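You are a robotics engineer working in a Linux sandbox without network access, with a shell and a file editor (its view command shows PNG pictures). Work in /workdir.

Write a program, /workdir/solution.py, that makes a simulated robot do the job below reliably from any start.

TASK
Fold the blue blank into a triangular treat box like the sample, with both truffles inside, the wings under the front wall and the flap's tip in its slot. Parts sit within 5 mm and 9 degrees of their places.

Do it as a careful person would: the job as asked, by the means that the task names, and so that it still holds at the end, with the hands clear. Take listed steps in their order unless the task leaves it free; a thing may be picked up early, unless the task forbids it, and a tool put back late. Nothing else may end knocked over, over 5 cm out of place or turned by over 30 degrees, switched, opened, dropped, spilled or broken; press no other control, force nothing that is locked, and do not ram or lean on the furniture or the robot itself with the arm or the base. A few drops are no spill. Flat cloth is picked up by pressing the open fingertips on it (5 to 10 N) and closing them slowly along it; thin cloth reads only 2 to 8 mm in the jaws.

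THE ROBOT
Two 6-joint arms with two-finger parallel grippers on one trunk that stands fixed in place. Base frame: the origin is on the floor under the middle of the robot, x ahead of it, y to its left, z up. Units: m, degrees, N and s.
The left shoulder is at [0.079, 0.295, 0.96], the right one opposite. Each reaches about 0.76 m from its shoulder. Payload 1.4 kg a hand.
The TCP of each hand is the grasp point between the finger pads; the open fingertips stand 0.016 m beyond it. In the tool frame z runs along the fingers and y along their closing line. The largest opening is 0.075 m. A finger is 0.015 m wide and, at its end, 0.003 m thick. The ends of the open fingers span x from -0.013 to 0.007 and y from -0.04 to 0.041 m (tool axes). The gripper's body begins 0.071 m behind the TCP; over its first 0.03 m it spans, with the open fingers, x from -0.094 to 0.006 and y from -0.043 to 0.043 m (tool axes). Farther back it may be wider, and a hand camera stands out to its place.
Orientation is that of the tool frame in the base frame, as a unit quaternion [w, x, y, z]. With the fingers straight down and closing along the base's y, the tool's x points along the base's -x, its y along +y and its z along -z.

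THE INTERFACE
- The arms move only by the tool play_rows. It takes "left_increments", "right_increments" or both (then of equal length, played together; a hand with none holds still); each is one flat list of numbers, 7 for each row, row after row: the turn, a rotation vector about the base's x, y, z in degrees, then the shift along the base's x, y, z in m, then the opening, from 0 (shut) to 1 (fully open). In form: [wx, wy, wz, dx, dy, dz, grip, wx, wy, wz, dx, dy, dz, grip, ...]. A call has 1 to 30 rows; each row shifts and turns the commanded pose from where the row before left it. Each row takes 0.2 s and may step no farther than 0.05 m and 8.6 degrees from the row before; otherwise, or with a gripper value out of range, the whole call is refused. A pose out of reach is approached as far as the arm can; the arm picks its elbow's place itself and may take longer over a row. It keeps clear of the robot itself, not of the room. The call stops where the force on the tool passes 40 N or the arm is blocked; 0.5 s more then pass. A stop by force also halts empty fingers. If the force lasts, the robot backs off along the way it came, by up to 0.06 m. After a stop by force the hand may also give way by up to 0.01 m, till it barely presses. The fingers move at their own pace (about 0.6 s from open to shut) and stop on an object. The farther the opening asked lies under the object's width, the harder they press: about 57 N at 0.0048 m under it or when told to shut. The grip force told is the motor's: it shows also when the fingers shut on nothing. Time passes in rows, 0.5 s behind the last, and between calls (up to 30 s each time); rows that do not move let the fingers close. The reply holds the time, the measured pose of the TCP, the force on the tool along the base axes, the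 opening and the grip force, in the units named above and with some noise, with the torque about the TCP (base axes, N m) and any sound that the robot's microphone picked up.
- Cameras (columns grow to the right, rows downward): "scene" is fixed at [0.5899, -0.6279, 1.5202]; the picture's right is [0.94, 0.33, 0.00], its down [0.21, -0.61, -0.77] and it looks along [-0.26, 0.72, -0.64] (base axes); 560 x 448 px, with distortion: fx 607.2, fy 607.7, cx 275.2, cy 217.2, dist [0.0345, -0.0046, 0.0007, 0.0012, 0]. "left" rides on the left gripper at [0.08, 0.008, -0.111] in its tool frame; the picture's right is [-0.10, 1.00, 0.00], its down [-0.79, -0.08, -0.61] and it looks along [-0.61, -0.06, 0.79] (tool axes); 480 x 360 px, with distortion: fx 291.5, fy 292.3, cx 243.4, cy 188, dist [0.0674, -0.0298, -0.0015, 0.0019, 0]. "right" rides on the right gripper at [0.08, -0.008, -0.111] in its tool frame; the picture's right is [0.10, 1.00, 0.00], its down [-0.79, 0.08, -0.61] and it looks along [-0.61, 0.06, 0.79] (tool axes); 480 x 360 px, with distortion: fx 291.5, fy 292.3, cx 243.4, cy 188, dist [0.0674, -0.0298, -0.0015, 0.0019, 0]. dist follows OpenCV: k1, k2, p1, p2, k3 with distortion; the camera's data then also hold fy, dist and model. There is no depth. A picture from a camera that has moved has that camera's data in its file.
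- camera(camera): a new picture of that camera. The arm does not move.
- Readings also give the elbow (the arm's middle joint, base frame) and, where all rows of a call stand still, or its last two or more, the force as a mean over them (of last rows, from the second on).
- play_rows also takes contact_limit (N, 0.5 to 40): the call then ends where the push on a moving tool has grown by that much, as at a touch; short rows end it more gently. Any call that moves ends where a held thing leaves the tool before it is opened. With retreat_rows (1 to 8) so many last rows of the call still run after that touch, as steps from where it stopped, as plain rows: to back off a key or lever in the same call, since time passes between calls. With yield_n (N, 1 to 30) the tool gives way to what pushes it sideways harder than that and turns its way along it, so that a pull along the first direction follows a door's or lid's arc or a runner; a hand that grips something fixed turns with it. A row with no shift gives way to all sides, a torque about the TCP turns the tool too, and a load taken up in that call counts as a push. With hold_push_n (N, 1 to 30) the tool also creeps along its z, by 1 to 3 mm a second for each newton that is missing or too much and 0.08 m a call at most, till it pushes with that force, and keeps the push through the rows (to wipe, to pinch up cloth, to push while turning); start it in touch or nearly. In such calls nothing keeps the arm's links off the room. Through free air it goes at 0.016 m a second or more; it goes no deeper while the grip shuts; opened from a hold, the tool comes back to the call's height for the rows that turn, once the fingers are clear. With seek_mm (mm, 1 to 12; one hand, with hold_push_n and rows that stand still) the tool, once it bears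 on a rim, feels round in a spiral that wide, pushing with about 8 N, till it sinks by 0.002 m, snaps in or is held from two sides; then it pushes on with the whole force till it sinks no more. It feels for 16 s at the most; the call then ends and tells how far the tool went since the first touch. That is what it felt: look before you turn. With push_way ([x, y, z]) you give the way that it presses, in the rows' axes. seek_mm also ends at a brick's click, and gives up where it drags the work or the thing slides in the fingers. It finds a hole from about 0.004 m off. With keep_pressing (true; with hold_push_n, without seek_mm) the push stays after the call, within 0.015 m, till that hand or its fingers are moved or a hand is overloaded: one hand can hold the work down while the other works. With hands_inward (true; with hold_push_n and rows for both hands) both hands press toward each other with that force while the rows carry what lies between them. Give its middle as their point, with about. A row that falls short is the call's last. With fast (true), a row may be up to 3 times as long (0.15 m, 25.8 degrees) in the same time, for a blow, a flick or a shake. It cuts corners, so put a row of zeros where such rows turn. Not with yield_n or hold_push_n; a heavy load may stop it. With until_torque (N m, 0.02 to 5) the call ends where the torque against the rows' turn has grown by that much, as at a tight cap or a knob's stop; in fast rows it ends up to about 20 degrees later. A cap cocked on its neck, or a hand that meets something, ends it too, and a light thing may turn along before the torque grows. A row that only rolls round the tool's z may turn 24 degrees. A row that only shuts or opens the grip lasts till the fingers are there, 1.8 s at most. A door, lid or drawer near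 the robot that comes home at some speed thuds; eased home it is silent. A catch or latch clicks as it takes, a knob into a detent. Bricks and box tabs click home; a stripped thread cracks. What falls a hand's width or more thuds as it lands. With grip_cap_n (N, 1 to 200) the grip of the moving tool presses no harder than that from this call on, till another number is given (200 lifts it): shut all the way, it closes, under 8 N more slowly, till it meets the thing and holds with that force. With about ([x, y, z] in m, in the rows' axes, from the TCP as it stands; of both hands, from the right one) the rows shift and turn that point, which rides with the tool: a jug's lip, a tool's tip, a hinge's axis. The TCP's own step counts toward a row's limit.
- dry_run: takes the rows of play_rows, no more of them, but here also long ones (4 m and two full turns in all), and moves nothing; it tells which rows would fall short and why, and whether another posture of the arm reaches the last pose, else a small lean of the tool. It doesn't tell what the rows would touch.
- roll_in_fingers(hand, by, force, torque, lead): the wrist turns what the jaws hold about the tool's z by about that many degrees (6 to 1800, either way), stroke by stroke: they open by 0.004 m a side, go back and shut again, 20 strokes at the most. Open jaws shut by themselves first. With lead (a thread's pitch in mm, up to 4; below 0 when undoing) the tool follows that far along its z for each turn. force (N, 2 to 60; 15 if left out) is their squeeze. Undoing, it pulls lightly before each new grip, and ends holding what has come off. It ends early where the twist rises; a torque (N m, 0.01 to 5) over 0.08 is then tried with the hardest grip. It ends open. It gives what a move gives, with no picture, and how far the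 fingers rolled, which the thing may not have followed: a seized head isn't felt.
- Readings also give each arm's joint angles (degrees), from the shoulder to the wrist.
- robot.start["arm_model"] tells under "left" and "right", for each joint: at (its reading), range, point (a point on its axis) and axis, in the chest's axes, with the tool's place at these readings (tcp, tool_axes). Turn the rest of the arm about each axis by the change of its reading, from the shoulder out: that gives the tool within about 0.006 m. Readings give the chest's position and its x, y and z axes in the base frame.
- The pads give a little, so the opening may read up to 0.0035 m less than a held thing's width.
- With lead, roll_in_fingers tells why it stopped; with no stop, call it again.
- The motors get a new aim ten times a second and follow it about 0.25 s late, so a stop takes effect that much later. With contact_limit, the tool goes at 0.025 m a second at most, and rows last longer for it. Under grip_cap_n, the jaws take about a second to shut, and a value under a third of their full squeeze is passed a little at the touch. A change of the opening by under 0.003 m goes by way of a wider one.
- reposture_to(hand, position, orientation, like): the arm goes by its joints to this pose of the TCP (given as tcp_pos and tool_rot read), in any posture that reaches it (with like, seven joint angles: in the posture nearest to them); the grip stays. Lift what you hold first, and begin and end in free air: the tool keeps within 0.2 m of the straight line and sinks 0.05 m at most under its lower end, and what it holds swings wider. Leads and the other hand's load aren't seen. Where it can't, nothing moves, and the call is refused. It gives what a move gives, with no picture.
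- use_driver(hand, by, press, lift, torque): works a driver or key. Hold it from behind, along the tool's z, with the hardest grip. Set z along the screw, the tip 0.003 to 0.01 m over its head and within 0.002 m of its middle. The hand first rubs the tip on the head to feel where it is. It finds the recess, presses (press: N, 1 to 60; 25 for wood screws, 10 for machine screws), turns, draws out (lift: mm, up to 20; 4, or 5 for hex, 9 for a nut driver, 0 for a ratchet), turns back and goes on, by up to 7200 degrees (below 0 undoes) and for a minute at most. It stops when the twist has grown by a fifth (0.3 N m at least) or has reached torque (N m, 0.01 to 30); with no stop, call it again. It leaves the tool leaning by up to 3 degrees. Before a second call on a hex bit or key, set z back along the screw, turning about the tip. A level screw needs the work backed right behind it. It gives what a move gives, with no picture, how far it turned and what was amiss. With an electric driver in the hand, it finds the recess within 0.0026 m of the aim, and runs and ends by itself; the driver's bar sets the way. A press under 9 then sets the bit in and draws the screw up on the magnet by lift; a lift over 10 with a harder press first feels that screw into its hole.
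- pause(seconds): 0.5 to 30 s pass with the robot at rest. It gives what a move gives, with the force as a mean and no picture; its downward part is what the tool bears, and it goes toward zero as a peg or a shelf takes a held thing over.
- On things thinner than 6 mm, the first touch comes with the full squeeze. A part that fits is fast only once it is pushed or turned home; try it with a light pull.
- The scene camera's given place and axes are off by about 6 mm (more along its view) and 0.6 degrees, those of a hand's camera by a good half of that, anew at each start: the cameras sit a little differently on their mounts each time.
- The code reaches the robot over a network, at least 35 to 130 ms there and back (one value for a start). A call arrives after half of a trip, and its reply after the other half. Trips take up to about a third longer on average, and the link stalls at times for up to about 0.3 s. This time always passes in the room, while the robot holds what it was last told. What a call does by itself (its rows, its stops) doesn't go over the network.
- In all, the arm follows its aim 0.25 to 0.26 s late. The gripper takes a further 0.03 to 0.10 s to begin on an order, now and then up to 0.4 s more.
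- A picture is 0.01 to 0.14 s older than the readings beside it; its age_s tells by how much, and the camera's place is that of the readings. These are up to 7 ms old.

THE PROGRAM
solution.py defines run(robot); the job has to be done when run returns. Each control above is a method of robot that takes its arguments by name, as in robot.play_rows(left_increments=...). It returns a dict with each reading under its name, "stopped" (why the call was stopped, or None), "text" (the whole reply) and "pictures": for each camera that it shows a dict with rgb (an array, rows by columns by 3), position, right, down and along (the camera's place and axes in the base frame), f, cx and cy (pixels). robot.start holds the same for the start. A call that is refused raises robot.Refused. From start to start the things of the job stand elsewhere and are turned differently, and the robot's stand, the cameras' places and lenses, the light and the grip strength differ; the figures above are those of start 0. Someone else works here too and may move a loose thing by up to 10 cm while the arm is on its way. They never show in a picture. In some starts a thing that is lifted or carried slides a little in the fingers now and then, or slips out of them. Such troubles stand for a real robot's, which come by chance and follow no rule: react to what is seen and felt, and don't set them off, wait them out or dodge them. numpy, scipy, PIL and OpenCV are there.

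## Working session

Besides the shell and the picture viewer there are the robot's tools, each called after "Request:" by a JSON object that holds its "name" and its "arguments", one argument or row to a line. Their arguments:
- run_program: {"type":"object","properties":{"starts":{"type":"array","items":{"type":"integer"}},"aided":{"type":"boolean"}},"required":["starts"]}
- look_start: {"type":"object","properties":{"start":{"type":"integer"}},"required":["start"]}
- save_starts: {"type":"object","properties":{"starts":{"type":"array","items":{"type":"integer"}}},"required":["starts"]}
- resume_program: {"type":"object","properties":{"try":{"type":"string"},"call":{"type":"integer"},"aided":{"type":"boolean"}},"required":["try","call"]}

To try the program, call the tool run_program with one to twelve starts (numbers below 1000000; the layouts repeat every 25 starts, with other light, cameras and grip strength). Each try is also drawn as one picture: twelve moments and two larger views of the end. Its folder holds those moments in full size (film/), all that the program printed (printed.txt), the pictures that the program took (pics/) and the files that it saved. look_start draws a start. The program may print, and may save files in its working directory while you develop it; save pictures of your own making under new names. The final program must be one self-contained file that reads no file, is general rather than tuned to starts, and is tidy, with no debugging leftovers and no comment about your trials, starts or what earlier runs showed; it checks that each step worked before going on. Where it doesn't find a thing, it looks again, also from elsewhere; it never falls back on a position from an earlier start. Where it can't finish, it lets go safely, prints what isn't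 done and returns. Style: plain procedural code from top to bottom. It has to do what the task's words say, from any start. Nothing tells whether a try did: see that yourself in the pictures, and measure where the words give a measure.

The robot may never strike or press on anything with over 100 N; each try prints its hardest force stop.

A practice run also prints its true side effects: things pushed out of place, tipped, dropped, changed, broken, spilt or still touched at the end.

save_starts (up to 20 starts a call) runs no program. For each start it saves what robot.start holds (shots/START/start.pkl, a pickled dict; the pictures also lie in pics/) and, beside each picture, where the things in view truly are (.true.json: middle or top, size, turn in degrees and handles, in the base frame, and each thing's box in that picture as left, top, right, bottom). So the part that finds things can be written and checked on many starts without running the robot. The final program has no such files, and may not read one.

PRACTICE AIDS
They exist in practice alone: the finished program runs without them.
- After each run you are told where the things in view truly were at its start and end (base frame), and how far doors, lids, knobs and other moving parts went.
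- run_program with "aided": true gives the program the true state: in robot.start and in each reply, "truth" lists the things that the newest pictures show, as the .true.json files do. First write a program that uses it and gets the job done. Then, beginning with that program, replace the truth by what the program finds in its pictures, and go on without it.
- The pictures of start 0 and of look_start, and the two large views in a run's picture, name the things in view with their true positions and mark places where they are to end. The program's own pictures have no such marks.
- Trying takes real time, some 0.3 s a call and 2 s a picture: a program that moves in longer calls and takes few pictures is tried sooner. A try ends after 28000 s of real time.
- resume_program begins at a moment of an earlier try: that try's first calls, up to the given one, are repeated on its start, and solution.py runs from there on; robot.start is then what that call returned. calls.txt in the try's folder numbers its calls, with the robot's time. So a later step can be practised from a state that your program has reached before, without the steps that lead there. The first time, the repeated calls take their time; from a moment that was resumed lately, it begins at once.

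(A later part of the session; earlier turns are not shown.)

```bash
cd /workdir; cat p2/a_geom.py p2/c_ctl.py
```

```text
import cv2
import numpy as np
from scipy.spatial.transform import Rotation

# ---------------------------------------------------------------- geometry
# Lengths are in mm and angles in degrees, except joint angles (radians).


def rot(vector):
    return cv2.Rodrigues(np.asarray(vector, float))[0]


def rotvec(R):
    return Rotation.from_matrix(R).as_rotvec()


def frame(R=np.eye(3), p=(0, 0, 0)):
    T = np.eye(4)
    T[:3, :3], T[:3, 3] = R, p
    return T


def shift(x=0, y=0, z=0):
    return frame(p=(x, y, z))


def turn_x(angle):
    return frame(rot([np.radians(angle), 0, 0]))


def turn_y(angle):
    return frame(rot([0, np.radians(angle), 0]))


def turn_z(angle):
    return frame(rot([0, 0, np.radians(angle)]))


def inv(T):
    return frame(T[:3, :3].T, -T[:3, :3].T @ T[:3, 3])


def apply(T, points):
    return np.asarray(points, float) @ T[:3, :3].T + T[:3, 3]


def nearest_rotation(M):
    U, _, V = np.linalg.svd(M)
    return U @ V


def gap(A, B):
    """Shift and rotation vector that lead from pose A to pose B."""
    return np.r_[B[:3, 3] - A[:3, 3], rotvec(B[:3, :3] @ A[:3, :3].T)]


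def between(A, B, step, turn):
    """Poses from A (left out) to B, at most step and turn apart."""
    d = gap(A, B)
    n = int(np.ceil(max(1, np.linalg.norm(d[:3]) / step, np.degrees(np.linalg.norm(d[3:])) / turn)))
    return [frame(rot(d[3:] * t) @ A[:3, :3], A[:3, 3] + d[:3] * t) for t in np.arange(1, n + 1) / n]


def sin(angle):
    return np.sin(np.radians(angle))


def cos(angle):
    return np.cos(np.radians(angle))


def wrap(angle):
    return (angle + 180) % 360 - 180


# ---------------------------------------------------------------- the blank
# Its frame: origin in the middle of the base, x along the ridge, y toward the back wall.

TABLE = 750.0
CARD = 1.5
# name: parent, a point on the crease, the way the flat panel points from it, flat outline
PANELS = {
    'base': (None, (0, 0), 0, [(-50, -35), (50, -35), (50, 35), (-50, 35)]),
    'front': ('base', (0, -35), -90, [(-50, -35), (-50, -103), (50, -103), (50, -35)]),
    'back': ('base', (0, 35), 90, [(50, 35), (50, 107.2), (-50, 107.2), (-50, 35)]),
    'flap': ('back', (0, 107.2), 90, [(50, 107.2), (9.05, 151.35), (-9.05, 151.35), (-50, 107.2)]),
    'tip': ('flap', (0, 151.35), 90, [(9.05, 151.35), (5.9, 160.5), (-5.9, 160.5), (-9.05, 151.35)]),
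    'right end': ('base', (50, 0), 0, [(50, -33.4), (108.4, 0), (50, 33.4)]),
    'left end': ('base', (-50, 0), 180, [(-50, 33.4), (-108.4, 0), (-50, -33.4)]),
    'right wing': ('right end', (79.3, -16.65), -60, [(55.5, -30.4), (68.8, -47.6), (103, -27.9), (103.15, -2.9)]),
    'left wing': ('left end', (-79.3, -16.65), -120, [(-103.15, -2.9), (-103, -27.9), (-68.8, -47.6), (-55.5, -30.4)]),
}
NAMES = list(PANELS)
FOLDS = NAMES[1:]
ENDS = ('left end', 'right end')
PATTERNED = ('front', 'flap')
CREASE = {n: shift(*point, CARD / 2) @ turn_z(way) for n, (_, point, way, _) in PANELS.items()}
OUTLINE = {n: np.c_[v[3], np.full(len(v[3]), CARD / 2)] for n, v in PANELS.items()}


def panel_frames(place, angles):
    """For each panel the transform from the flat blank to the room."""
    frames = {'base': shift(place[0], place[1], TABLE) @ turn_z(place[2])}
    for n, angle in zip(FOLDS, angles):
        frames[n] = frames[PANELS[n][0]] @ CREASE[n] @ turn_y(-angle) @ inv(CREASE[n])
    return frames


def rest_angle(deepest):
    """Where a crease springs back to from its deepest fold."""
    return max(0.0, 0.61 * (deepest - 18))


def rim_samples():
    """Points along the panels' edges, with each one's panel and its edge's direction."""
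    owner, points, along = [], [], []
    for k, n in enumerate(NAMES):
        for a, b in zip(OUTLINE[n], np.roll(OUTLINE[n], -1, 0)):
            length = np.linalg.norm(b - a)
            for s in np.linspace(2.5, length - 2.5, int(length / (1.5 if n == 'tip' else 3.5))):
                owner.append(k)
                along.append((b - a) / length)
                points.append(a + s * along[-1])
    return np.array(owner), np.array(points), np.array(along)


RIM_OWNER, RIM, RIM_ALONG = rim_samples()


# ---------------------------------------------------------------- arm model

JOINTS = [0, 1, 3, 4, 5, 6]
TIP = shift(4, 0, 15)
DOWN = frame(np.diag([-1.0, 1, -1]))


def make_arm(start, hand):
    model, chest = start['arm_model'][hand], np.array(start['chest position'])
    axes = np.array(model['axis'])[JOINTS]
    side = 1 if hand == 'left' else -1
    camera_axes = [[-0.0975 * side, -0.7871, -0.609], [0.9952, -0.077 * side, -0.0597 * side], [0, -0.612, 0.7908]]
    arm = dict(zero=np.radians(model['at'])[JOINTS], range=np.radians(model['range'])[JOINTS],
               axis=axes / np.linalg.norm(axes, axis=1)[:, None], point=(np.array(model['point'])[JOINTS] + chest) * 1000,
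               tool=frame(nearest_rotation(np.array(model['tool_axes']).T), (np.array(model['tcp']) + chest) * 1000) @ TIP,
               mount_read=inv(TIP) @ frame(nearest_rotation(camera_axes), (80, 8 * side, -111)))
    arm['mount'] = arm['mount_read']
    return arm


def forward(arm, q, jacobian=False):
    """Pose of the point between the fingertips."""
    T, axes, points = np.eye(4), [], []
    for axis, point, angle in zip(arm['axis'], arm['point'], q - arm['zero']):
        axes.append(T[:3, :3] @ axis)
        points.append(apply(T, point))
        R = rot(axis * angle)
        T = T @ frame(R, point - R @ point)
    T = T @ arm['tool']
    if jacobian:
        return T, np.vstack([np.cross(axes, T[:3, 3] - points).T, np.transpose(axes)])
    return T


def inverse(arm, pose, q):
    weight = np.array([1e-3] * 3 + [1] * 3)
    for _ in range(30):
        T, J = forward(arm, q, True)
        error, J = gap(T, pose) * weight, J * weight[:, None]
        if np.abs(error).max() < 1e-6:
            break
        step = np.linalg.solve(J.T @ J + 1e-6 * np.eye(6), J.T @ error)
        q = q + step * min(1, 0.4 / np.abs(step).max())
    return q


# ---------------------------------------------------------------- moving the arms

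HANDS = ('left', 'right')
FULL_OPENING = 75.0
SQUEEZE = {'left': 200, 'right': 1.5}  # N; the right hand handles the soft truffles
FRICTION = np.radians([0.38, 1.3, 0.68, 0.95, 0.8, 0.72])  # how far a moving joint trails its command
FREE_AIR = 20  # N; the joints' friction alone reads less
STIFFNESS = np.array([80, 80, 80, 10, 10, 10]) * 1000.0  # N mm per radian
# corners of the gripper's body and camera, from the fingertips
BULK = [(x, y, z) for y in (-43, 43) for x, z in ((-98, -86), (2, -86), (-98, -130))] + [(96, -30, -120), (96, 30, -120)]

# The estimate: both arms' joint errors, the blank's place and its crease angles.
ERRORS = {'left': slice(0, 6), 'right': slice(6, 12)}
PLACE = slice(12, 15)
ANGLES = slice(15, 23)
SLOT_OF = {n: 15 + k for k, n in enumerate(FOLDS)}

state = {}


class Trouble(Exception):
    """A step did not work."""


class Slipped(Trouble):
    """The jaws lost their hold."""


def read_arm(reply, hand):
    arm = state[hand]
    w, x, y, z = reply[hand + '_tool_rot']
    pose = frame(Rotation.from_quat([x, y, z, w]).as_matrix(), np.array(reply[hand + '_tcp_pos']) * 1000) @ TIP
    arm['q'] = inverse(arm, pose, np.radians(reply[hand + '_joint angles'])[JOINTS])
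    arm['width'], arm['squeeze'] = reply[hand + '_width'] * 1000, reply[hand + '_gripper_force']
    arm['force'], arm['torque'] = np.linalg.norm(reply[hand + '_ft_force']), np.array(reply[hand + '_torque'])


def set_up(robot):
    state.update(robot=robot, estimate=np.zeros(23), sounds='', doubt={}, slack=1, inside=[],
                 covariance=np.diag(np.array([1, 1.5, 1.5, 3, 3, 3] * 2 + [15, 15, 3] + [0.3] * 8) ** 2))
    for hand in HANDS:
        arm = state[hand] = make_arm(robot.start, hand)
        read_arm(robot.start, hand)
        arm.update(command=arm['q'], aim=arm['q'], way=np.zeros(6), sag=np.zeros(6), press=0, opening=FULL_OPENING, seen=False)


def errors(hand):
    return np.radians(state['estimate'][ERRORS[hand]])


def tip_pose(hand, key='q'):
    return forward(state[hand], state[hand][key] + errors(hand))


def joints_for(hand, pose, near):
    return inverse(state[hand], pose, near + errors(hand)) - errors(hand)


def heading(hand, point):
    """Direction and distance from the arm's shoulder to a point."""
    x, y = (point[:2] - state[hand]['point'][0][:2])
    return np.degrees(np.arctan2(y, x)), np.hypot(x, y)


def joint_room(arm, q):
    """Degrees to spare to the nearest joint limit; twice as many are wanted to a stretched elbow."""
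    return min(np.degrees(np.r_[q - arm['range'][:, 0], arm['range'][:, 1] - q]).min(), np.degrees(q[2]) / 2 - 11)


def reaches(hand, q, pose):
    return np.abs(gap(forward(state[hand], q + errors(hand)), pose)).max() < 0.05


def leeway(hand, poses):
    """The least room, in degrees to a joint limit or mm of the gripper's body to the table, along the poses."""
    arm, room = state[hand], np.inf
    way, _ = heading(hand, poses[0][:3, 3])
    q = np.radians([way, 40, 70, 70, 90, 0])
    for pose in between(forward(arm, q), poses[0], 200, 30)[:-1]:
        q = joints_for(hand, pose, q)
    for pose in poses:
        q = joints_for(hand, pose, q)
        if not reaches(hand, q, pose):
            return -90
        room = min(room, joint_room(arm, q), apply(pose, BULK)[:, 2].min() - TABLE - 5)
    return room


def choose(hand, poses_for, options, what):
    """The first option whose poses leave the arm good room, else the roomiest."""
    best, most = None, 4
    for option in options:
        room = leeway(hand, poses_for(option))
        if room >= 10:
            return option
        if room > most:
            best, most = option, room
    if best is None:
        raise Trouble('%s is out of reach' % what)
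    return best


def play(rows_of, still=2, cap=None):
    """Send each hand its rows (joint command, opening), then some rows that stand still."""
    numbers = {hand: [] for hand in rows_of}
    for k in range(max(map(len, rows_of.values())) + still):
        steps = {}
        for hand, rows in rows_of.items():
            arm = state[hand]
            before = forward(arm, arm['command']) @ inv(TIP)
            arm['command'], arm['opening'] = rows[min(k, len(rows) - 1)]
            d = gap(before, forward(arm, arm['command']) @ inv(TIP))
            steps[hand] = np.r_[np.degrees(d[3:]), d[:3] / 1000]
        parts = 1 + int(max(max(np.linalg.norm(s[:3]) / 8.4, np.linalg.norm(s[3:]) / 0.048) for s in steps.values()))
        for hand, s in steps.items():
            numbers[hand] += [[*(s / parts), np.clip(state[hand]['opening'] / FULL_OPENING, 0, 1)]] * parts
    count = len(numbers[hand])
    for chunk in np.array_split(np.arange(count), -(-count // 30)):
        reply = state['robot'].play_rows(**{hand + '_increments': np.array(rows)[chunk].ravel().tolist()
                                            for hand, rows in numbers.items()}, grip_cap_n=cap or max(SQUEEZE[hand] for hand in rows_of))
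        for hand in HANDS:
            read_arm(reply, hand)
        state['sounds'] += reply['text'] if 'click' in reply['text'] else ''
        stop = reply['stopped'] or ('out of reach' in reply['text'] and 'short of its aim')
        if stop:
            for hand in rows_of:
                state[hand].update(command=state[hand]['q'], aim=state[hand]['q'], press=0)
            raise (Slipped if 'held thing' in stop else Trouble)('the arm was ' + stop)


def plan(hand, poses, opening=None, press=0, push=(0, 0, 0), step=20, turn=5):
    """Rows through the poses, leading the joints by their friction, a downward press and any other push (N).

    A press is taken off before the hand moves, and put on gently at the first pose."""
    arm, rows = state[hand], []

    def add(width):
        force = np.add(push, (0, 0, -arm['press']))
        lead = arm['sag'] + FRICTION * arm['way'] + force @ forward(arm, arm['aim'], True)[1][:3] / STIFFNESS
        rows.append((arm['aim'] + lead, width))

    openings = np.broadcast_to(arm['opening'] if opening is None else opening, len(poses))
    previous = arm['q']
    if press < arm['press']:
        arm['press'] = press
        add(arm['opening'])
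    for pose, width in zip(poses, openings):
        for point in between(tip_pose(hand, 'aim'), pose, step, turn):
            q = joints_for(hand, point, arm['aim'])
            if not reaches(hand, q, point) or joint_room(arm, q) < min(1, joint_room(arm, arm['q']) - 1):
                arm['aim'] = arm['q']
                raise Trouble('a pose is out of the %s arm\'s reach' % hand)
            arm['way'] = np.clip(arm['way'] + (q - previous) / np.radians(0.12), -1, 1)
            arm['aim'] = previous = q
            add(width)
        while arm['press'] < press:
            arm['press'] = min(press, arm['press'] + np.clip(arm['press'], 2, 6))
            add(width)
    return rows


def move(hand, *poses, still=2, cap=None, **how):
    play({hand: plan(hand, list(poses), **how)}, still, cap)


def note_sag(hand):
    """At rest in free air: what the joints trail their command by, beyond their friction."""
    arm = state[hand]
    lag = arm['command'] - arm['q']
    if arm['force'] < FREE_AIR:
        arm['sag'] = np.where(np.abs(arm['way']) == 1, lag - arm['way'] * FRICTION, np.clip(arm['sag'], lag - FRICTION, lag + FRICTION))


def off_aim(hand):
    return np.linalg.norm(gap(tip_pose(hand), tip_pose(hand, 'aim'))[:3])


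def settle(hand, tolerance=0.8):
    """Work the joints up to their aim, in free air."""
    arm = state[hand]
    for _ in range(4):
        note_sag(hand)
        if off_aim(hand) < tolerance or arm['force'] > FREE_AIR:
            return
        missing, levers = arm['aim'] - arm['q'], np.linalg.norm(forward(arm, arm['q'], True)[1][:3], axis=0)
        way = np.sign(missing) * (np.abs(missing) * levers > tolerance / 3)
        lead = arm['sag'] + FRICTION * way * np.where(way == arm['way'], 1, 0.8)
        arm['way'] = way
        play({hand: [(np.where(way, arm['aim'], arm['q']) + lead, arm['opening'])]})


def regardless(action):
    """Do something in which the jaws may well lose their hold, which stops the robot."""
    for _ in range(3):
        try:
            return action()
        except Slipped:
            continue


def grip(hand, opening, still=3, cap=None):
    play({hand: [(state[hand]['command'], opening)]}, still, cap)


def eased(hand, pose):
    """The pose, its fingers tilted away from the shoulder as far as the arm's reach needs."""
    spot = shift(*pose[:3, 3]) @ turn_z(heading(hand, pose[:3, 3])[0])
    tilts = [spot @ turn_y(-tilt) @ inv(spot) @ pose for tilt in range(0, 61, 4)]
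    return choose(hand, lambda tilted: [tilted], tilts, 'a pose')


def travel(hand, pose, opening=None):
    """Go to a pose by way of the free air over the blank."""
    arm, rows, height = state[hand], [], free_height()
    for k, stop in enumerate((tip_pose(hand, 'aim'), pose)):
        above = eased(hand, shift(z=max(0, TABLE + height - stop[2, 3])) @ stop)
        q = arm['aim']
        for point in between(tip_pose(hand, 'aim'), above, 100, 20):
            q = joints_for(hand, eased(hand, point) if k else point, q)
        stops = np.linspace(arm['aim'], q, 2 + int(np.degrees(np.abs(q - arm['aim']).max()) / 7))[1:]
        poses = [forward(arm, joints + errors(hand)) for joints in stops]
        dips = [k * (TABLE + height - point[2, 3]) for point in poses]
        poses = [eased(hand, shift(z=dip) @ point) if dip > 3 else point for point, dip in zip(poses, dips)]
        rows += plan(hand, poses, opening if k else None, step=45, turn=8)
    play({hand: rows + plan(hand, [pose], opening, step=25, turn=7)})


def upright(hand, point, tilt):
    """A pose at the point, the fingers tilted away from the shoulder."""
    return shift(*point) @ turn_z(heading(hand, np.array(point))[0]) @ turn_y(-tilt) @ DOWN


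def park(hand):
    travel(hand, upright(hand, (340, 400 if hand == 'left' else -400, TABLE + 190), 0))


# ---------------------------------------------------------------- keeping track of the blank


def blank():
    return panel_frames(state['estimate'][PLACE], state['estimate'][ANGLES])


def angle_of(name):
    return state['estimate'][SLOT_OF[name]]


def height_of(name):
    """How high a panel reaches over the table."""
    return apply(blank()[name], OUTLINE[name])[:, 2].max() - TABLE


def free_height():
    return max(90, max(map(height_of, NAMES)) + 30)


def crease(name):
    """Frame on a crease: x along the parent's plane toward the panel, y along the crease, z off the inner face."""
    return blank()[PANELS[name][0]] @ CREASE[name]


def expect(name, angle, spread):
    """Note the angle that a crease should have now, and how unsure that is."""
    k = SLOT_OF[name]
    state['estimate'][k] = angle
    state['covariance'][k, :] = state['covariance'][:, k] = 0
    state['covariance'][k, k] = 0.3 ** 2
    state['doubt'][name] = spread


def may_have_moved(distance, turn):
    state['doubt']['place'] = np.maximum(state['doubt'].get('place', 0), (distance, turn))


def calibrate_camera(hand, picture):
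    """Find the camera's place on the hand from the fully open fingertips."""
    arm = state[hand]
    ends = np.array([[2, -39.3, 0], [2, 39.3, 0]])
    pixels = [fingertip_pixel(picture, guess) for guess in project(picture, arm['mount_read'], ends)]
    if pixels[0] is None or pixels[1] is None:
        return False
    d = rays(picture, arm['mount_read'], pixels)
    depth = np.linalg.lstsq(np.c_[-d[0], d[1]], ends[1] - ends[0], rcond=None)[0]
    arm['mount'] = frame(arm['mount_read'][:3, :3], ends.mean(0) - depth @ d / 2)
    return True


def search(picture, blue, sharp, view, estimate, doubt):
    """Scan the doubtful place and angles for the best match with the picture."""
    known = np.isfinite(blue).astype(np.float32)
    blurred = cv2.GaussianBlur(np.nan_to_num(blue), (0, 0), 2) / (cv2.GaussianBlur(known, (0, 0), 2) + 1e-6)
    blurred[known == 0] = np.nan
    lines = np.clip((cv2.dilate(sharp, np.ones((5, 5), np.uint8)) - 0.01) * 60, 0, 1) + 0 * blue
    estimate = estimate.copy()
    distance, turn = doubt['place']
    cell = max(2.5, distance / 12)
    grid = np.stack(np.meshgrid(*[np.arange(-distance, distance + 0.1, cell)] * 2), -1).reshape(-1, 2)
    trials = []
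    for yaw in np.linspace(-turn, turn, 1 + 2 * int(np.ceil(turn / 2.5))):
        camera, frames = view(estimate + np.eye(23)[14] * yaw)
        index, _, normal, step = expected_edges(picture, camera, frames)
        if step.any():
            pixels = project(picture, camera, rim_points(frames, index[step > 0]) + np.c_[grid, np.zeros(len(grid))][:, None])
            scores = np.nansum(step_support(blurred, pixels, normal[step > 0], 2 + cell), -1)
            trials.append((scores.max(), *grid[scores.argmax()], yaw))
    if trials:
        estimate[PLACE] += max(trials)[1:]
    for name in FOLDS:
        if doubt[name] > 4:
            trials, now = [], estimate[SLOT_OF[name]]
            for change in np.arange(-3, max(110, now + 20), 6 if name == 'tip' else 3) - now:
                _, pixels, normal, step = expected_edges(picture, *view(estimate + np.eye(23)[SLOT_OF[name]] * change))
                support = np.where(step == 1, step_support(blurred, pixels, normal, 3), sample(lines, pixels))
                crowd = np.maximum(0, 1 - np.linalg.norm(pixels - pixels[:, None], axis=2) / 7).sum(1)
                score = np.nansum((support - 0.35) / crowd * np.where(step == 0.5, 0.4, 1))
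                trials.append((score - 2.5 * np.log1p((change / doubt[name]) ** 2), change))
            estimate[SLOT_OF[name]] += max(trials)[1]
    return estimate


def fit_picture(hand, picture, doubt):
    """The estimate and covariance that fit the picture, and per panel how many plain edge points match and show."""
    arm, blue, sharp, prior = state[hand], blueness(picture), sharpness(picture), state['estimate']
    q = inverse(arm, camera_pose(picture) @ inv(arm['mount_read']), arm['q'])
    drift = np.zeros(23)
    drift[ERRORS[hand]] = np.array([0.15, 0.15, 0.15, 0.6, 0.4, 0.3]) * doubt.get('arm', 1)
    drift[PLACE] = np.array(doubt['place'])[[0, 0, 1]] / 2 if 'place' in doubt else 0.2
    drift[ANGLES] = [doubt.get(n, 0.5) for n in FOLDS]
    information = np.linalg.inv(state['covariance'] + np.diag(drift ** 2))

    def view(x):
        return forward(arm, q + np.radians(x[ERRORS[hand]])) @ arm['mount'], panel_frames(x[PLACE], x[ANGLES])

    def across(x):
        camera, frames = view(x)
        return (project(picture, camera, rim_points(frames, index[found])) * normal[found]).sum(1)

    def seen_from_camera(x):
        camera, frames = view(x)
        return (inv(camera) @ frames['base'])[:3, 3]

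    J = np.stack([seen_from_camera(prior + d) - seen_from_camera(prior) for d in np.eye(23) * 0.01], 1) / 0.01
    blur = np.sqrt(np.trace(J @ state['covariance'] @ J.T)) + 2 * (doubt.get('arm', 1) - 1)
    scan = np.maximum(doubt.get('place', 0), np.clip((2 * blur, blur / 2), (2.5, 1), (45, 10)))
    unsure = np.hypot(np.sqrt(np.diag(state['covariance'])), drift)[ANGLES]
    x = search(picture, blue, sharp, view, prior, dict(zip(FOLDS, unsure), place=scan))
    prior = np.r_[prior[:ANGLES.start], x[ANGLES]]
    for reach in (20, 14, 9, 6, 4, 3, 3)[2 if blur < 4 and scan[0] < 40 else 0:]:
        index, pixels, normal, step = expected_edges(picture, *view(x))
        if len(index) < 20:
            return None
        offset = np.where(step > 0, find_steps(blue, pixels, normal, step, reach), find_lines(sharp, pixels, normal, min(reach, 6)))
        offset[np.isnan(sample(blue, pixels))] = np.nan
        found = np.isfinite(offset)
        if found.sum() < 20:
            return None
        here = across(x)
        J = np.stack([across(x + d) - here for d in np.eye(23) * 0.01], 1) / 0.01
        change = np.zeros(23)
        for _ in range(5):
            miss = offset[found] - J @ change
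            weight = np.maximum(step[found], 0.5) ** 2 / (1 + (miss * 4 / reach) ** 2) / (reach / 1.5) ** 2
            change = np.linalg.solve(information + (J.T * weight) @ J, (J.T * weight) @ offset[found] + information @ (prior - x))
        x = x + change
    plain = (step == 1) & np.isfinite(sample(blue, pixels + 4 * normal) + sample(blue, pixels - 4 * normal))
    matched = np.bincount(RIM_OWNER[index[found][plain[found] & (np.abs(miss) < 1.5)]], minlength=len(NAMES))
    shown = np.bincount(RIM_OWNER[index[plain]], minlength=len(NAMES))
    state['fits'] = state.get('fits', []) + [dict(x=x, view=view(x), picture=picture, blur=blur, pixels=pixels, found=found, miss=miss, matched=matched, shown=shown)]
    return dict(estimate=x, covariance=np.linalg.inv(information + (J.T * weight) @ J), matched=matched, shown=shown)


def look(hand):
    """Fit the blank to a new picture of the hand's camera and update the estimate; False if it does not fit."""
    arm = state[hand]
    note_sag(hand)
    picture = arm['picture'] = state['robot'].camera(camera=hand)['pictures'][hand]
    if not arm['seen'] and arm['width'] > FULL_OPENING - 2 and not calibrate_camera(hand, picture):
        return False
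    for doubt in (state['doubt'], {**state['doubt'], 'arm': 4, 'place': np.maximum(state['doubt'].get('place', 0), (45, 12))}):
        fit = fit_picture(hand, picture, doubt)
        if fit is None:
            continue
        astray = [n for n, matched, shown in zip(NAMES, fit['matched'], fit['shown']) if shown > 2 * matched + 3 and n in FOLDS]
        again = astray and fit_picture(hand, picture, {**doubt, **dict.fromkeys(astray, 25)})
        if again and (2 * again['matched'] - again['shown']).sum() > (2 * fit['matched'] - fit['shown']).sum() + 6:
            fit = again
        if fit['matched'].sum() >= max(25 if np.max(doubt.get('place', 0)) < 50 else 70, 0.75 * fit['shown'].sum()):
            break
    else:
        return False
    state.update(estimate=fit['estimate'], covariance=fit['covariance'], doubt={})
    arm['seen'] = True
    return True
```

```bash
cd /workdir; cat p2/d_fold.py p2/d_shut.py
```

```text
# ---------------------------------------------------------------- creasing, with the left hand
# The fingers close across the crease: the inner one is on the parent's side, the outer one
# beyond the panel. Lean is their turn about the crease, tilt their slant along it.

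TILTS = (8, 12, 16, 20, 25, 30, 35, 40)
JAW_STEP = 3.5  # smaller changes of the opening go by way of a wider one
LENGTH = {'front': 68, 'back': 73, 'flap': 44.5, 'tip': 9.1, 'left end': 58.4, 'right end': 58.4}


def outward(H):
    """+1 if the frame's y points away from the left shoulder, else -1."""
    return 1 if H[:2, 1] @ (H[:2, 3] - state['left']['point'][0][:2]) > 0 else -1


def fingers(H, x, y, z, lean, tilt, side):
    return H @ shift(x, y, z) @ turn_y(-lean) @ turn_z(90 * side) @ turn_y(-tilt) @ DOWN


def astride(name, inner, y, lean, opening, tilt, lift=0):
    """The pose with the inner fingertip at x = inner on the parent, pressed flat on the table."""
    H = blank()['base'] @ CREASE[name]
    return fingers(H, inner + opening / 2 * cos(lean), y, lift + 0.04 * tilt + opening / 2 * sin(lean), lean, tilt, outward(H))


def view_of(hand, point, height, lean=0):
    """A pose at that height which has the point in the free part of the hand camera's picture."""
    def pose(tilt):
        far = (height / cos(lean) - 32 * sin(tilt)) / (cos(tilt) - 0.35 * sin(tilt))
        return (shift(*point) @ turn_z(heading(hand, point)[0] + lean) @ turn_x(lean) @ turn_y(-tilt) @ DOWN
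                @ shift(0.35 * far - 32, 0, -far))
    return pose(choose(hand, lambda tilt: [pose(tilt)], range(8, 50, 4), 'a view'))


def survey(hand='left', opening=FULL_OPENING):
    """Look at the whole blank from above; if need be from other sides too, searching ever wider."""
    for higher, lean, *wider in ((0, 0, 60, 25), (25, 20, 130, 50), (90, 0, 130, 180), (90, -20, 200, 180), (150, 0, 0, 0)):
        travel(hand, view_of(hand, blank()['base'][:3, 3], free_height() + higher, lean), opening)
        if look(hand):
            return
        may_have_moved(*wider)
    raise Trouble('the blank is not to be seen')


def back_off(hand, distance=30):
    pose = tip_pose(hand, 'aim')
    move(hand, *[eased(hand, pose @ shift(z=-d)) for d in (distance / 2, distance)], still=1)


def aim(hand, pose, opening):
    """Go to a pose near the blank and look from there; pose() follows the estimate."""
    for _ in range(3):
        travel(hand, eased(hand, pose()), opening)
        if not look(hand):
            break
        if np.linalg.norm(gap(tip_pose(hand), pose())[:3]) < 20:
            return
    raise Trouble('the blank is not where it was')


def pushed(spot, way, angle):
    """How the flat blank moves in its own frame when its edge is pushed at spot until it has turned by angle."""
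    middle, gyration = np.array([0, 11]), 75
    lever = (spot[0] - middle[0]) * sin(way) - (spot[1] - middle[1]) * cos(way)
    pivot = shift(*(middle + gyration ** 2 / lever * np.array([-sin(way), cos(way)])))
    return pivot @ turn_z(np.sign(lever) * angle) @ inv(pivot)


def place_of(T):
    return np.array([*T[:2, 3], np.degrees(np.arctan2(T[1, 0], T[0, 0]))])


def push_flat(cost):
    """Push an edge of the flat blank along the table with a finger's inner face, to the place of least cost."""
    edges = [((50, -90), 180), ((38, -103), 90), ((50, 95), 180), ((25, 134.2), -137)]
    edges += [((86, -37.8), 120), ((84, 14), -120)] if max(map(angle_of, ENDS)) < 4 else []
    edges += [((-x, y), 180 - way) for (x, y), way in edges]
    pushes = sorted(((spot, way, angle) for spot, way in edges for angle in (10, 20, 32)
                     if apply(blank()['base'], (spot[0] - 10 * cos(way), spot[1] - 10 * sin(way), 0))[0] > state['home'][0] - 85),
                    key=lambda push: cost(place_of(blank()['base'] @ pushed(*push))))

    def poses(option):
        (spot, way, angle), lean, tilt = option
        edge = shift(*spot) @ turn_z(way + 180)
        side = outward(blank()['base'] @ pushed(spot, way, angle / 2) @ edge)
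        stops = [(0, 10, 35), (0, 10, 0)] + [(a, -12 * (a > 0), 0) for a in np.linspace(0, angle, 5)]
        return [fingers(blank()['base'] @ pushed(spot, way, a) @ edge, x - 20 * cos(lean), 0, z + 20 * sin(lean), -lean, tilt, side)
                for a, x, z in stops]
    options = [(push, lean, tilt) for push in pushes[:12] for lean, tilt in ((10, 10), (10, 25), (28, 10), (28, 25), (10, 40))]
    option = choose('left', poses, options, 'the blank')
    aim('left', lambda: poses(option)[0], 40)
    move('left', *poses(option)[1:], press=5, step=8)
    state['estimate'][PLACE] = way_to(place_of(blank()['base'] @ pushed(*option[0])))[-1]
    may_have_moved(20 + option[0][2] / 2, 8 + option[0][2] / 2)
    survey()


def lift_poses(name, y, tilt):
    return [astride(name, 0, y, lean, LENGTH[name], tilt) for lean in (0, 28, 56)]


def lift(name, y):
    """First fold of a flat panel: catch its edge against the pinned crease and lean the hand over."""
    length = LENGTH[name]
    tilt = choose('left', lambda t: lift_poses(name, y, t), TILTS, 'the ' + name)
    opening = min(FULL_OPENING, length + 6)
    inner, lean = length + 2.5 - opening, -0.5
    aim('left', lambda: astride(name, inner, y, 0, opening, tilt, 35 + height_of(name)), opening)
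    move('left', astride(name, inner, y, lean, opening, tilt, 6))
    settle('left')
    for _ in range(7):
        pressed = astride(name, inner, y, lean, opening, tilt)
        move('left', pressed, press=20, still=3)
        uneven = state['left']['torque'] @ crease(name)[:3, 1] / (0.01 * opening) - 0.1
        st('down %.1f %.2f' % (lean, uneven), name=name)
        if abs(uneven) < 0.3:
            break
        lean -= np.clip(uneven * 0.75, -0.8, 0.8)
    for cap, still in ((5, 6), (9, 2)):
        try:
            grip('left', opening - 15, still, cap)
        except Slipped:
            move('left', pressed, press=20, cap=5)
        st('caught', name=name)
        if state['left']['width'] < opening - 2.5:
            break
    inner, poses = length - 0.5 - state['left']['width'], []
    for angle in np.arange(8, 57, 8):
        x, z = length * cos(angle) - min(inner, 0), length * sin(angle)
        poses.append(astride(name, inner, y, lean + np.degrees(np.arctan2(z, x)), np.hypot(x, z) - max(inner, 0), tilt))
    move('left', *poses, press=20, turn=8.4, still=0, cap=10)
    st('leaned', cam='left', name=name)
    regardless(lambda: move('left', poses[-1], opening=min(FULL_OPENING, state['left']['width'] + 10), still=1))
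    back_off('left')
    expect(name, rest_angle(angle), 10)
    may_have_moved(8, 4)


def check_pinch(name):
    arm = state['left']
    if arm['width'] > 3 or arm['width'] < 0.1 and arm['squeeze'] < 1.12 * arm['empty squeeze']:
        state['doubt'][name] = 20
        raise Trouble('the fingers missed the ' + name)


def slope_of(*names):
    return sum(angle_of(n) for n in names)


def at_tip(way, tilt, drop=0, spot=None):
    """The pose that pinches the tip near its crease, the fingers at this angle to the table."""
    H = crease('tip') @ turn_y(slope_of('back', 'flap')) @ shift(z=-drop)
    spot = way if spot is None else spot
    return fingers(H, 3.5 * cos(spot), 0, 3.5 * sin(spot), way - 90, tilt, outward(H))


def inspect_tip(expected):
    """Look at the tip nearly edge-on, where its angle shows best."""
    def pose(tilt):
        return at_tip(min(130, slope_of('back', 'flap') + expected + 22), tilt) @ shift(z=-35)
    tilt = choose('left', lambda t: [pose(t)], TILTS, 'the tip')
    state['doubt'].update(flap=8, back=6)
    expect('tip', expected, 20)
    aim('left', lambda: pose(tilt), 30)
    expect('tip', expected, 25)
    if not look('left'):
        raise Trouble('the tip is not to be seen')
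    expect('tip', angle_of('tip'), 0.5)


def turn_tip(deepest, last, height):
    """Pinch the tip, which stands off the table, turn it to the deepest slope at that height, and back to the last."""
    def around(tilt):
        return at_tip(first, tilt, spot=slope_of('back', 'flap', 'tip'))
    first, drop = max(42, slope_of('back', 'flap', 'tip')), crease('tip')[2, 3] - TABLE - height
    tilt = choose('left', lambda t: [around(t) @ shift(z=-20), around(t), at_tip(deepest, t, drop)], TILTS, 'the tip')
    aim('left', lambda: around(tilt) @ shift(z=-35), 30)
    move('left', around(tilt) @ shift(z=-12), opening=16, step=10)
    settle('left')
    look('left')
    move('left', around(tilt), step=5)
    settle('left')
    st('around', cam='left', name='tip')
    grip('left', 0)
    st('pinched', cam='left', name='tip')
    check_pinch('tip')
    move('left', *[at_tip(first + (deepest - first) * t, tilt, drop * min(1, 1.5 * t)) for t in np.linspace(0.1, 1, 12)], turn=8)
    st('rolled', cam='left', name='tip')
    move('left', *[at_tip(deepest + (last - deepest) * t, tilt, drop * (1 - t)) for t in np.linspace(0.2, 1, 5)], turn=8, still=1)
    grip('left', 10, still=2)
    back_off('left')
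    may_have_moved(10, 5)


def held(name, depth, y, angle, tilt, side, place=None, lag=0):
    """The pose that pinches a panel at this angle, depth from its crease; lag turns the hand on about the pinch."""
    moved = np.eye(4) if place is None else shift(place[0], place[1], TABLE) @ turn_z(place[2]) @ inv(blank()['base'])
    return fingers(moved @ crease(name), depth * cos(angle), y, depth * sin(angle), angle - 90 + lag, tilt, side)


def reach_for(name, length, y, angle, tilt, side):
    """The pose from which the fingers slide over a raised panel's edge."""
    return held(name, length, y, angle_of(name), tilt, side, lag=angle - angle_of(name)) @ shift(z=-8)


def pinch(name, length, y, tilt, side, angle, opening=24):
    """Take a raised panel by its edge, bringing it to the given angle; gives the depth of the pinch from the crease."""
    def approach():
        now = angle_of(name)
        slant, inset = angle - now, min(14, (length * sin(now) - 6) / sin(angle))
        return held(name, length - inset / cos(slant), y, now, tilt, side, lag=slant), inset * np.tan(np.radians(abs(slant))), inset / cos(slant)
    aim('left', lambda: approach()[0] @ shift(z=-45), 30)
    pose, spread, inset = approach()
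    across = np.sign(angle - angle_of(name)) * np.sign(pose[:3, 1] @ crease(name)[:3, 0])
    pose = pose @ shift(y=across * spread / 2)
    move('left', pose @ shift(z=-15), pose, opening=spread + opening, step=10)
    settle('left', 1.5)
    st('around', cam='left', name=name)
    if off_aim('left') > 6:
        raise Trouble('the fingers did not get around the ' + name)
    depth = length - inset
    steps = [held(name, depth, y, a, tilt, side, lag=angle - a) for a in np.linspace(angle_of(name), angle, 4)]
    move('left', *steps, opening=[spread + 3, max(spread / 2, 0), 0, 0], step=30, still=3)
    st('pinched', cam='left', name=name)
    check_pinch(name)
    return depth


def let_go(name, expected, spread):
    """Release a pinched panel, and see from straight behind its edge where it has sprung to."""
    grip('left', 14, still=2)
    back_off('left', 40)
    expect(name, expected, spread)
    may_have_moved(15, 8)
    look('left')


def fold(name, depths):
    """Pinch a lifted panel and bend it over; the table holds the base."""
    side, length, start = outward(crease(name)), LENGTH[name], max(52, angle_of(name))
    deepest, tilt = choose('left', lambda option: [reach_for(name, length, 0, start, option[1], side)] + [
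        held(name, length - 14, 0, a, option[1], side) for a in (start, 90, option[0])],
        [(deepest, tilt) for deepest in depths for tilt in TILTS], 'the ' + name)
    depth = pinch(name, length, 0, tilt, side, start, 14)
    move('left', *[held(name, depth, 0, a, tilt, side) for a in np.linspace(start, deepest, 14)], press=1, turn=8, still=3)
    st('folded', cam='left', name=name)
    move('left', *[held(name, depth, 0, a, tilt, side) for a in np.linspace(deepest, rest_angle(deepest), 10)], turn=8)
    let_go(name, rest_angle(deepest), 6)


def way_to(place, count=8):
    now = state['estimate'][PLACE]
    return np.linspace(now, (*place[:2], now[2] + wrap(place[2] - now[2])), count)


def carry(place, ends=ENDS):
    """Pinch a standing end behind its wing and slide the blank toward a place, as far as the arm can in one grip."""
    def poses(option):
        share, angle, tilt, name, y, side = option
        return [reach_for(name, 46, y, angle_of(name), tilt, side)] + [
            held(name, 32, y, a, tilt, side, stop) for a, stop in zip([angle_of(name)] + [angle] * share, way_to(place, 7))]
    options = [(share, angle, tilt, name, 11 * back, side * back) for share in (6, 5, 4, 3) for angle in (100, 90, 110)
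               for tilt, side in ((0, 1), (12, 1), (25, -1), (35, -1)) for name, back in zip(ENDS, (-1, 1))
               if name in ends and angle_of(name) > 60]
    share, angle, tilt, name, y, side = choose('left', poses, options, 'the blank\'s next place')
    depth = pinch(name, 46, y, tilt, side, angle_of(name))
    stops = way_to(place, 13)[:2 * share + 1]
    move('left', *[held(name, depth, y, angle, tilt, side, stop) for stop in stops], turn=6, step=10)
    state['estimate'][PLACE] = stops[-1]
    let_go(name, min(angle, max(angle_of(name), 90)), 8)


def raise_wall(name):
    """Pinch the near end and tip the base over a long wall's crease; the table holds that wall."""
    def poses(option):
        deepest, turn, tilt, side = option
        place = state['estimate'][PLACE] + (0, 0, turn)
        H = panel_frames(place, np.zeros(len(FOLDS)))['base'] @ CREASE[name]
        return [reach_for('left end', 46, -11, angle_of('left end'), tilt, side), held('left end', 32, -11, 97, tilt, side)] + [
            H @ turn_y(a) @ inv(H) @ held('left end', 32, -11, 97, tilt, side, place) for a in np.linspace(0, deepest, 8)]
    depths, grips = ((54,), ((12, -1), (17, -1))) if name == 'back' else ((66, 58), ((35, 1), (45, 1), (0, -1), (-10, -1)))
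    options = [(deepest, turn, *hold) for deepest in depths for hold in grips for turn in (0, 8, -8, 16, -16)]
    deepest, turn, tilt, side = option = choose('left', poses, options, 'the ' + name)
    pinch('left end', 46, -11, tilt, side, angle_of('left end'))
    path = poses(option)[1:]
    move('left', *path, turn=8)
    st('tipped %s' % (option,), cam='left')
    move('left', *path[:0:-1], turn=8)
    state['estimate'][PLACE] += (0, 0, turn)
    expect(name, rest_angle(deepest), 8)
    let_go('left end', 92, 8)
    state['doubt'][name] = 6


def on_wing(name, angle, end_angle):
    """The pose that pinches a wing, the fingers pointing down its crease, with the wing and its end at these angles."""
    end = PANELS[name][0]
    H = crease(end) @ turn_y(-end_angle) @ inv(CREASE[end]) @ CREASE[name]
    up = np.sign(H[2, 1])
    return H @ turn_y(-angle) @ shift(16, up * 9) @ turn_x(-90 * up) @ DOWN @ turn_y(6)


def fold_wing(name):
    """Pinch the wing of a standing end and roll it inward, pressing the blank on the table so that it stays.

    The end leans outward meanwhile, or the wing's corner would meet the base."""
    end = PANELS[name][0]

    def poses(deepest):
        first, rest = angle_of(name), rest_angle(deepest)
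        keys = np.array([(first, angle_of(end)), (max(first, 50), angle_of(end)), (125, 73), (deepest, 73), (125, 75), (rest + 4, 100)])
        return [on_wing(name, *keys[0]) @ shift(z=-22), on_wing(name, *keys[0])] + [
            on_wing(name, *key) for a, b in zip(keys, keys[1:]) for key in np.linspace(a, b, 2 + int(np.linalg.norm(b - a) / 8))[1:]]
    deepest = choose('left', poses, (158, 152, 146, 140), 'the ' + name)
    aim('left', lambda: poses(deepest)[0] @ shift(z=-23), 24)
    path = poses(deepest)
    move('left', *path[:2], opening=16, step=10)
    settle('left', 1.5)
    st('around %s' % (deepest,), cam='left', name=name)
    grip('left', 0)
    st('pinched', name=name)
    check_pinch(name)
    k = int(np.argmin([np.abs(p - on_wing(name, deepest, 73)).max() for p in path]))
    move('left', *path[1:k + 1], press=8, turn=8.4, still=2)
    st('rolled %d' % deepest, cam='left', name=name)
    move('left', *path[k + 1:], press=8, turn=8.4, still=0)
    move('left', path[-1], still=1)
    st('back', cam='left', name=name)
    state['doubt'][end] = 3
    let_go(name, rest_angle(deepest) - 4, 12)


def scoop_path(name, deepest):
    """Where the inner finger pins the parent, the (lean, opening) of each row, and the angle reached."""
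    length, first = LENGTH[name], angle_of(name)
    pinned = min(FULL_OPENING - 4 - length * cos(first), max(length + 3, 28))
    deepest = min(deepest, np.degrees(np.arccos(max(-1, (1 - pinned) / length))))
    keys = [(2, pinned + max(0, length * cos(first)) + 4)]
    for angle in np.arange(first + 10, 100, 10):
        x, z = pinned + length * cos(angle), length * sin(angle)
        lean = np.degrees(np.arctan2(z, x) - np.arcsin(length * sin(first) / np.hypot(x, z)))
        if first < 55 and angle - lean < 62:
            keys.append((lean, x * cos(lean) + z * sin(lean) - 2))
    touch = max(6, min(pinned, length) / 2)
    for x, z in ((0, min(12, length / 2)), (touch * cos(deepest), touch * sin(deepest) + (CARD / 2 if name != 'tip' else -1))):
        keys.append((np.degrees(np.arctan2(z, pinned + x)), np.hypot(z, pinned + x)))
    leans, openings = np.array(keys[::-1]).T
    steps = np.linspace(openings[-1], openings[0], 1 + max(2, int((openings[-1] - openings[0]) / JAW_STEP)))
    return pinned, list(zip(np.interp(steps, np.maximum.accumulate(openings), leans), steps)), deepest


def scoop(name, y, deepest):
    """Pin the parent with one finger and sweep a raised panel over with the other."""
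    def poses(tilt):
        pinned, rows, _ = scoop_path(name, deepest)
        return [astride(name, -pinned, y, *row, tilt) for row in (rows[0], max(rows))]
    tilt = choose('left', poses, TILTS, 'the ' + name)
    aim('left', lambda: shift(z=height_of(name) + 25) @ poses(tilt)[0], FULL_OPENING)
    pinned, rows, reached = scoop_path(name, deepest)
    path, openings = [astride(name, -pinned, y, *row, tilt) for row in rows], [row[1] for row in rows]
    move('left', shift(z=6) @ path[0], opening=openings[0], step=12)
    settle('left')
    move('left', path[0], press=10, still=1)
    st('pinned %.0f reach %.0f' % (pinned, reached), name=name)
    move('left', *path[1:], opening=openings[1:], press=10, turn=4, still=4, cap=6)
    st('scooped', cam='left', name=name)
    move('left', *path[-3::-2], path[0], opening=openings[-3::-2] + openings[:1], press=10, turn=8, still=1)
    move('left', eased('left', shift(z=max(height_of(name), LENGTH[name]) + 15) @ path[0]), still=0)
    expect(name, max(angle_of(name), rest_angle(reached)), 6)
    may_have_moved(6, 3)




# ---------------------------------------------------------------- closing the box, with both hands
# The right hand's two fingertips push the front, the left hand pushes the back against them.

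RIDGE = 72.2  # from the back's crease
PROP = 36  # where the left hand's lower finger bears on the back
BRACE = 2.5  # N with which the hands hold the walls shut


def polar(length, angle):
    return length * np.array([cos(angle), sin(angle)])


def at_front(angle, overlap, tilt, beyond=0):
    """The right hand's pose whose two open fingers hold the front at this angle, reaching overlap below its edge."""
    x, z = polar(LENGTH['front'], angle) - polar(overlap, max(126 - tilt, angle)) + polar(CARD / 2, angle - 90)
    return crease('front') @ shift(x - beyond, 0, z) @ turn_z(180) @ turn_y(-tilt) @ DOWN @ shift(x=7)


def at_back(angle, height, lean, tilt, beyond=0, bend=0, opening=0):
    """The left hand's pose, leaning outward, whose lower finger holds the back at this angle, height from its crease."""
    face = max(107 - lean, angle + bend)
    end = polar(RIDGE, angle) + polar(LENGTH['flap'], angle + bend)
    x, z = end - polar(RIDGE + LENGTH['flap'] - height, face) + polar(CARD / 2 + 3 * max(0, sin(180 - lean - face)), face - 90)
    x, z = (x, z) - polar(opening / 2, -lean)
    return fingers(crease('back'), x - beyond, 0, z, -lean, tilt, outward(crease('back')))


def sweep_back(deepest=111):
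    """The right hand pins the base while the left bends the raised back over with its shut fingers."""
    def pin():
        return blank()['base'] @ shift(0, -18, 0.5) @ turn_z(90) @ turn_y(-39) @ DOWN

    def under(angle, tilts, beyond=0):
        height, lean, tilt = (np.interp(angle, (24, 64), ends) for ends in ((104, 62), (34, 60), tilts))
        return at_back(angle, height, lean, tilt, beyond)

    def before():
        return under(angle_of('back'), tilts, -12)
    rest = rest_angle(deepest)
    tilts = choose('left', lambda t: [under(20, t, -12), under(rest - 8, t, -25), under(64, t), under(deepest, t)],
                   [(first, last) for first in TILTS for last in TILTS if last >= first], 'the back')
    aim('right', lambda: shift(z=90) @ pin() @ shift(z=-40), 30)
    move('right', pin() @ shift(z=-50), pin() @ shift(z=-8), opening=0, step=12)
    settle('right', 1.5)
    move('right', pin(), press=9)
    st('pinned', 'right', cam='right')
    aim('left', lambda: shift(z=45) @ before(), 30)
    move('left', shift(z=25) @ before(), before(), opening=0, step=10)
    settle('left', 1.5)
    st('before', cam='left', name='back')
    move('left', *[under(a, tilts) for a in np.linspace(angle_of('back'), deepest, 16)], still=3)
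    st('swept', cam='left', name='back')
    move('left', *[under(a, tilts) for a in np.linspace(deepest, rest - 8, 10)], under(rest - 8, tilts, -25), still=0)
    move('left', eased('left', shift(z=50) @ tip_pose('left', 'aim')), still=0)
    expect('back', rest, 6)
    move('right', pin() @ shift(z=-10), pin() @ shift(z=-70))
    may_have_moved(8, 4)


def flap_sweep(first, last):
    """Lean and opening with which the left hand's upper finger holds the flap at angles from first to last."""
    keys = []
    for angle in np.linspace(first, last, 25):
        x, z = polar(RIDGE - PROP, 120) + polar(22, 120 + angle) + polar(CARD / 2, 30 + angle) - polar(CARD / 2, 30)
        keys.append((angle, np.degrees(np.arctan2(z, -x)), np.hypot(x, z)))
    return np.array(keys)


def shut_walls():
    """Both hands push the walls up by their top edges, which cannot lift the blank, and then shut them from lower down."""
    def left(tilt):
        return at_back(angle_of('back'), 96, 8, tilt, -10)

    def right(tilt):
        return at_front(angle_of('front'), overlap, tilt, -8)
    overlap = min(27, LENGTH['front'] * sin(angle_of('front')) - 11)
    tilt = choose('left', lambda t: [shift(z=45) @ left(t), left(t), at_back(100, PROP, 60, t), at_back(120, PROP, 25, t, opening=32)], TILTS, 'the back')
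    slant = choose('right', lambda t: [right(t), at_front(120, 27, t, 3)], (42, 45), 'the front')
    aim('right', lambda: shift(z=105) @ right(slant), FULL_OPENING)
    move('right', shift(z=40) @ right(slant), right(slant))
    aim('left', lambda: shift(z=45) @ left(tilt), 30)
    move('left', shift(z=30) @ left(tilt), left(tilt), opening=0, step=10)
    settle('left', 1.5)
    move('right', right(slant))
    settle('right', 1.5)
    st('before', cam='left', name='back')
    # the front's angle and overlap; the back's angle, where the left hand bears on it, its lean; the flap's give; the push
    keys = np.array([(angle_of('front'), overlap, angle_of('back'), 96, 8, 0, 0), (38, overlap, 86, 96, 12, 6, 0),
                     (50, overlap, 95, 70, 50, 0, 0.4), (72, 27, 102, 45, 60, 0, 0.9),
                     (100, 27, 110, PROP, 60, 0, 1.5), (120, 27, 120, PROP, 60, 0, BRACE)])
    keys[:, 0] = np.maximum(keys[:, 0], keys[0, 0])
    across = blank()['base'][:3, 1]
    for first, last in zip(keys, keys[1:]):
        rows = {hand: [] for hand in HANDS}
        for front, overlap, *back, bend, push in np.linspace(first, last, 7)[1:]:
            rows['right'] += plan('right', [at_front(front, overlap, slant)], push=push * across, step=30, turn=8)
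            rows['left'] += plan('left', [at_back(*back, tilt, bend=bend)], push=-push * across, step=30, turn=8)
        play(rows, still=0)
        st('pushed L %s %s R %s' % (where('left', 'back'), (inv(crease('back')) @ tip_pose('left', 'aim'))[:3, 3], (inv(crease('front')) @ tip_pose('right', 'aim'))[:3, 3]), 'right', cam='right', name='front')
    for name, angle in (('front', 120), ('back', 120), ('left wing', 90), ('right wing', 90)):
        expect(name, angle, 3)
    return tilt


def shut_flap(tilt):
    """The left hand opens along the back, turns its upper finger over the ridge and shuts till the tip clicks."""
    def turn_to(leans, widths, still, push=BRACE):
        poses = [at_back(120, PROP, lean, tilt, opening=width) for lean, width in zip(leans, widths)]
        move('left', *poses, opening=widths, push=-push * blank()['base'][:3, 1], still=still, cap=8)
    keys = flap_sweep(0, 120)
    turn_to([63] * 7 + [60, 55, 50, 45], np.minimum(np.arange(1, 12) / 7, 1) * keys[0, 2], 2)
    st('spread', cam='right', name='back')
    widths = np.arange(keys[0, 2], 33, -JAW_STEP)[1:]
    state['sounds'] = ''
    turn_to(np.interp(widths, keys[::-1, 2], keys[::-1, 1]), widths, 3)
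    st('flap', cam='right', name='back')
    for width in np.arange(widths[-1], 16, -JAW_STEP)[1:]:
        regardless(lambda: 'click' in state['sounds'] or turn_to([18], [width], 3, BRACE / 2))
        st('home', cam='right', name='back')
    expect('flap', 118 if 'click' in state['sounds'] else 60, 10)
    state['doubt'].update(front=10, back=10)
    may_have_moved(15, 8)
    regardless(lambda: play({'left': plan('left', [at_back(120, PROP, 25, tilt, opening=50)], 50),
                             'right': plan('right', [tip_pose('right', 'aim')])}))
    back_off('left', 60)
    back_off('right', 40)
```

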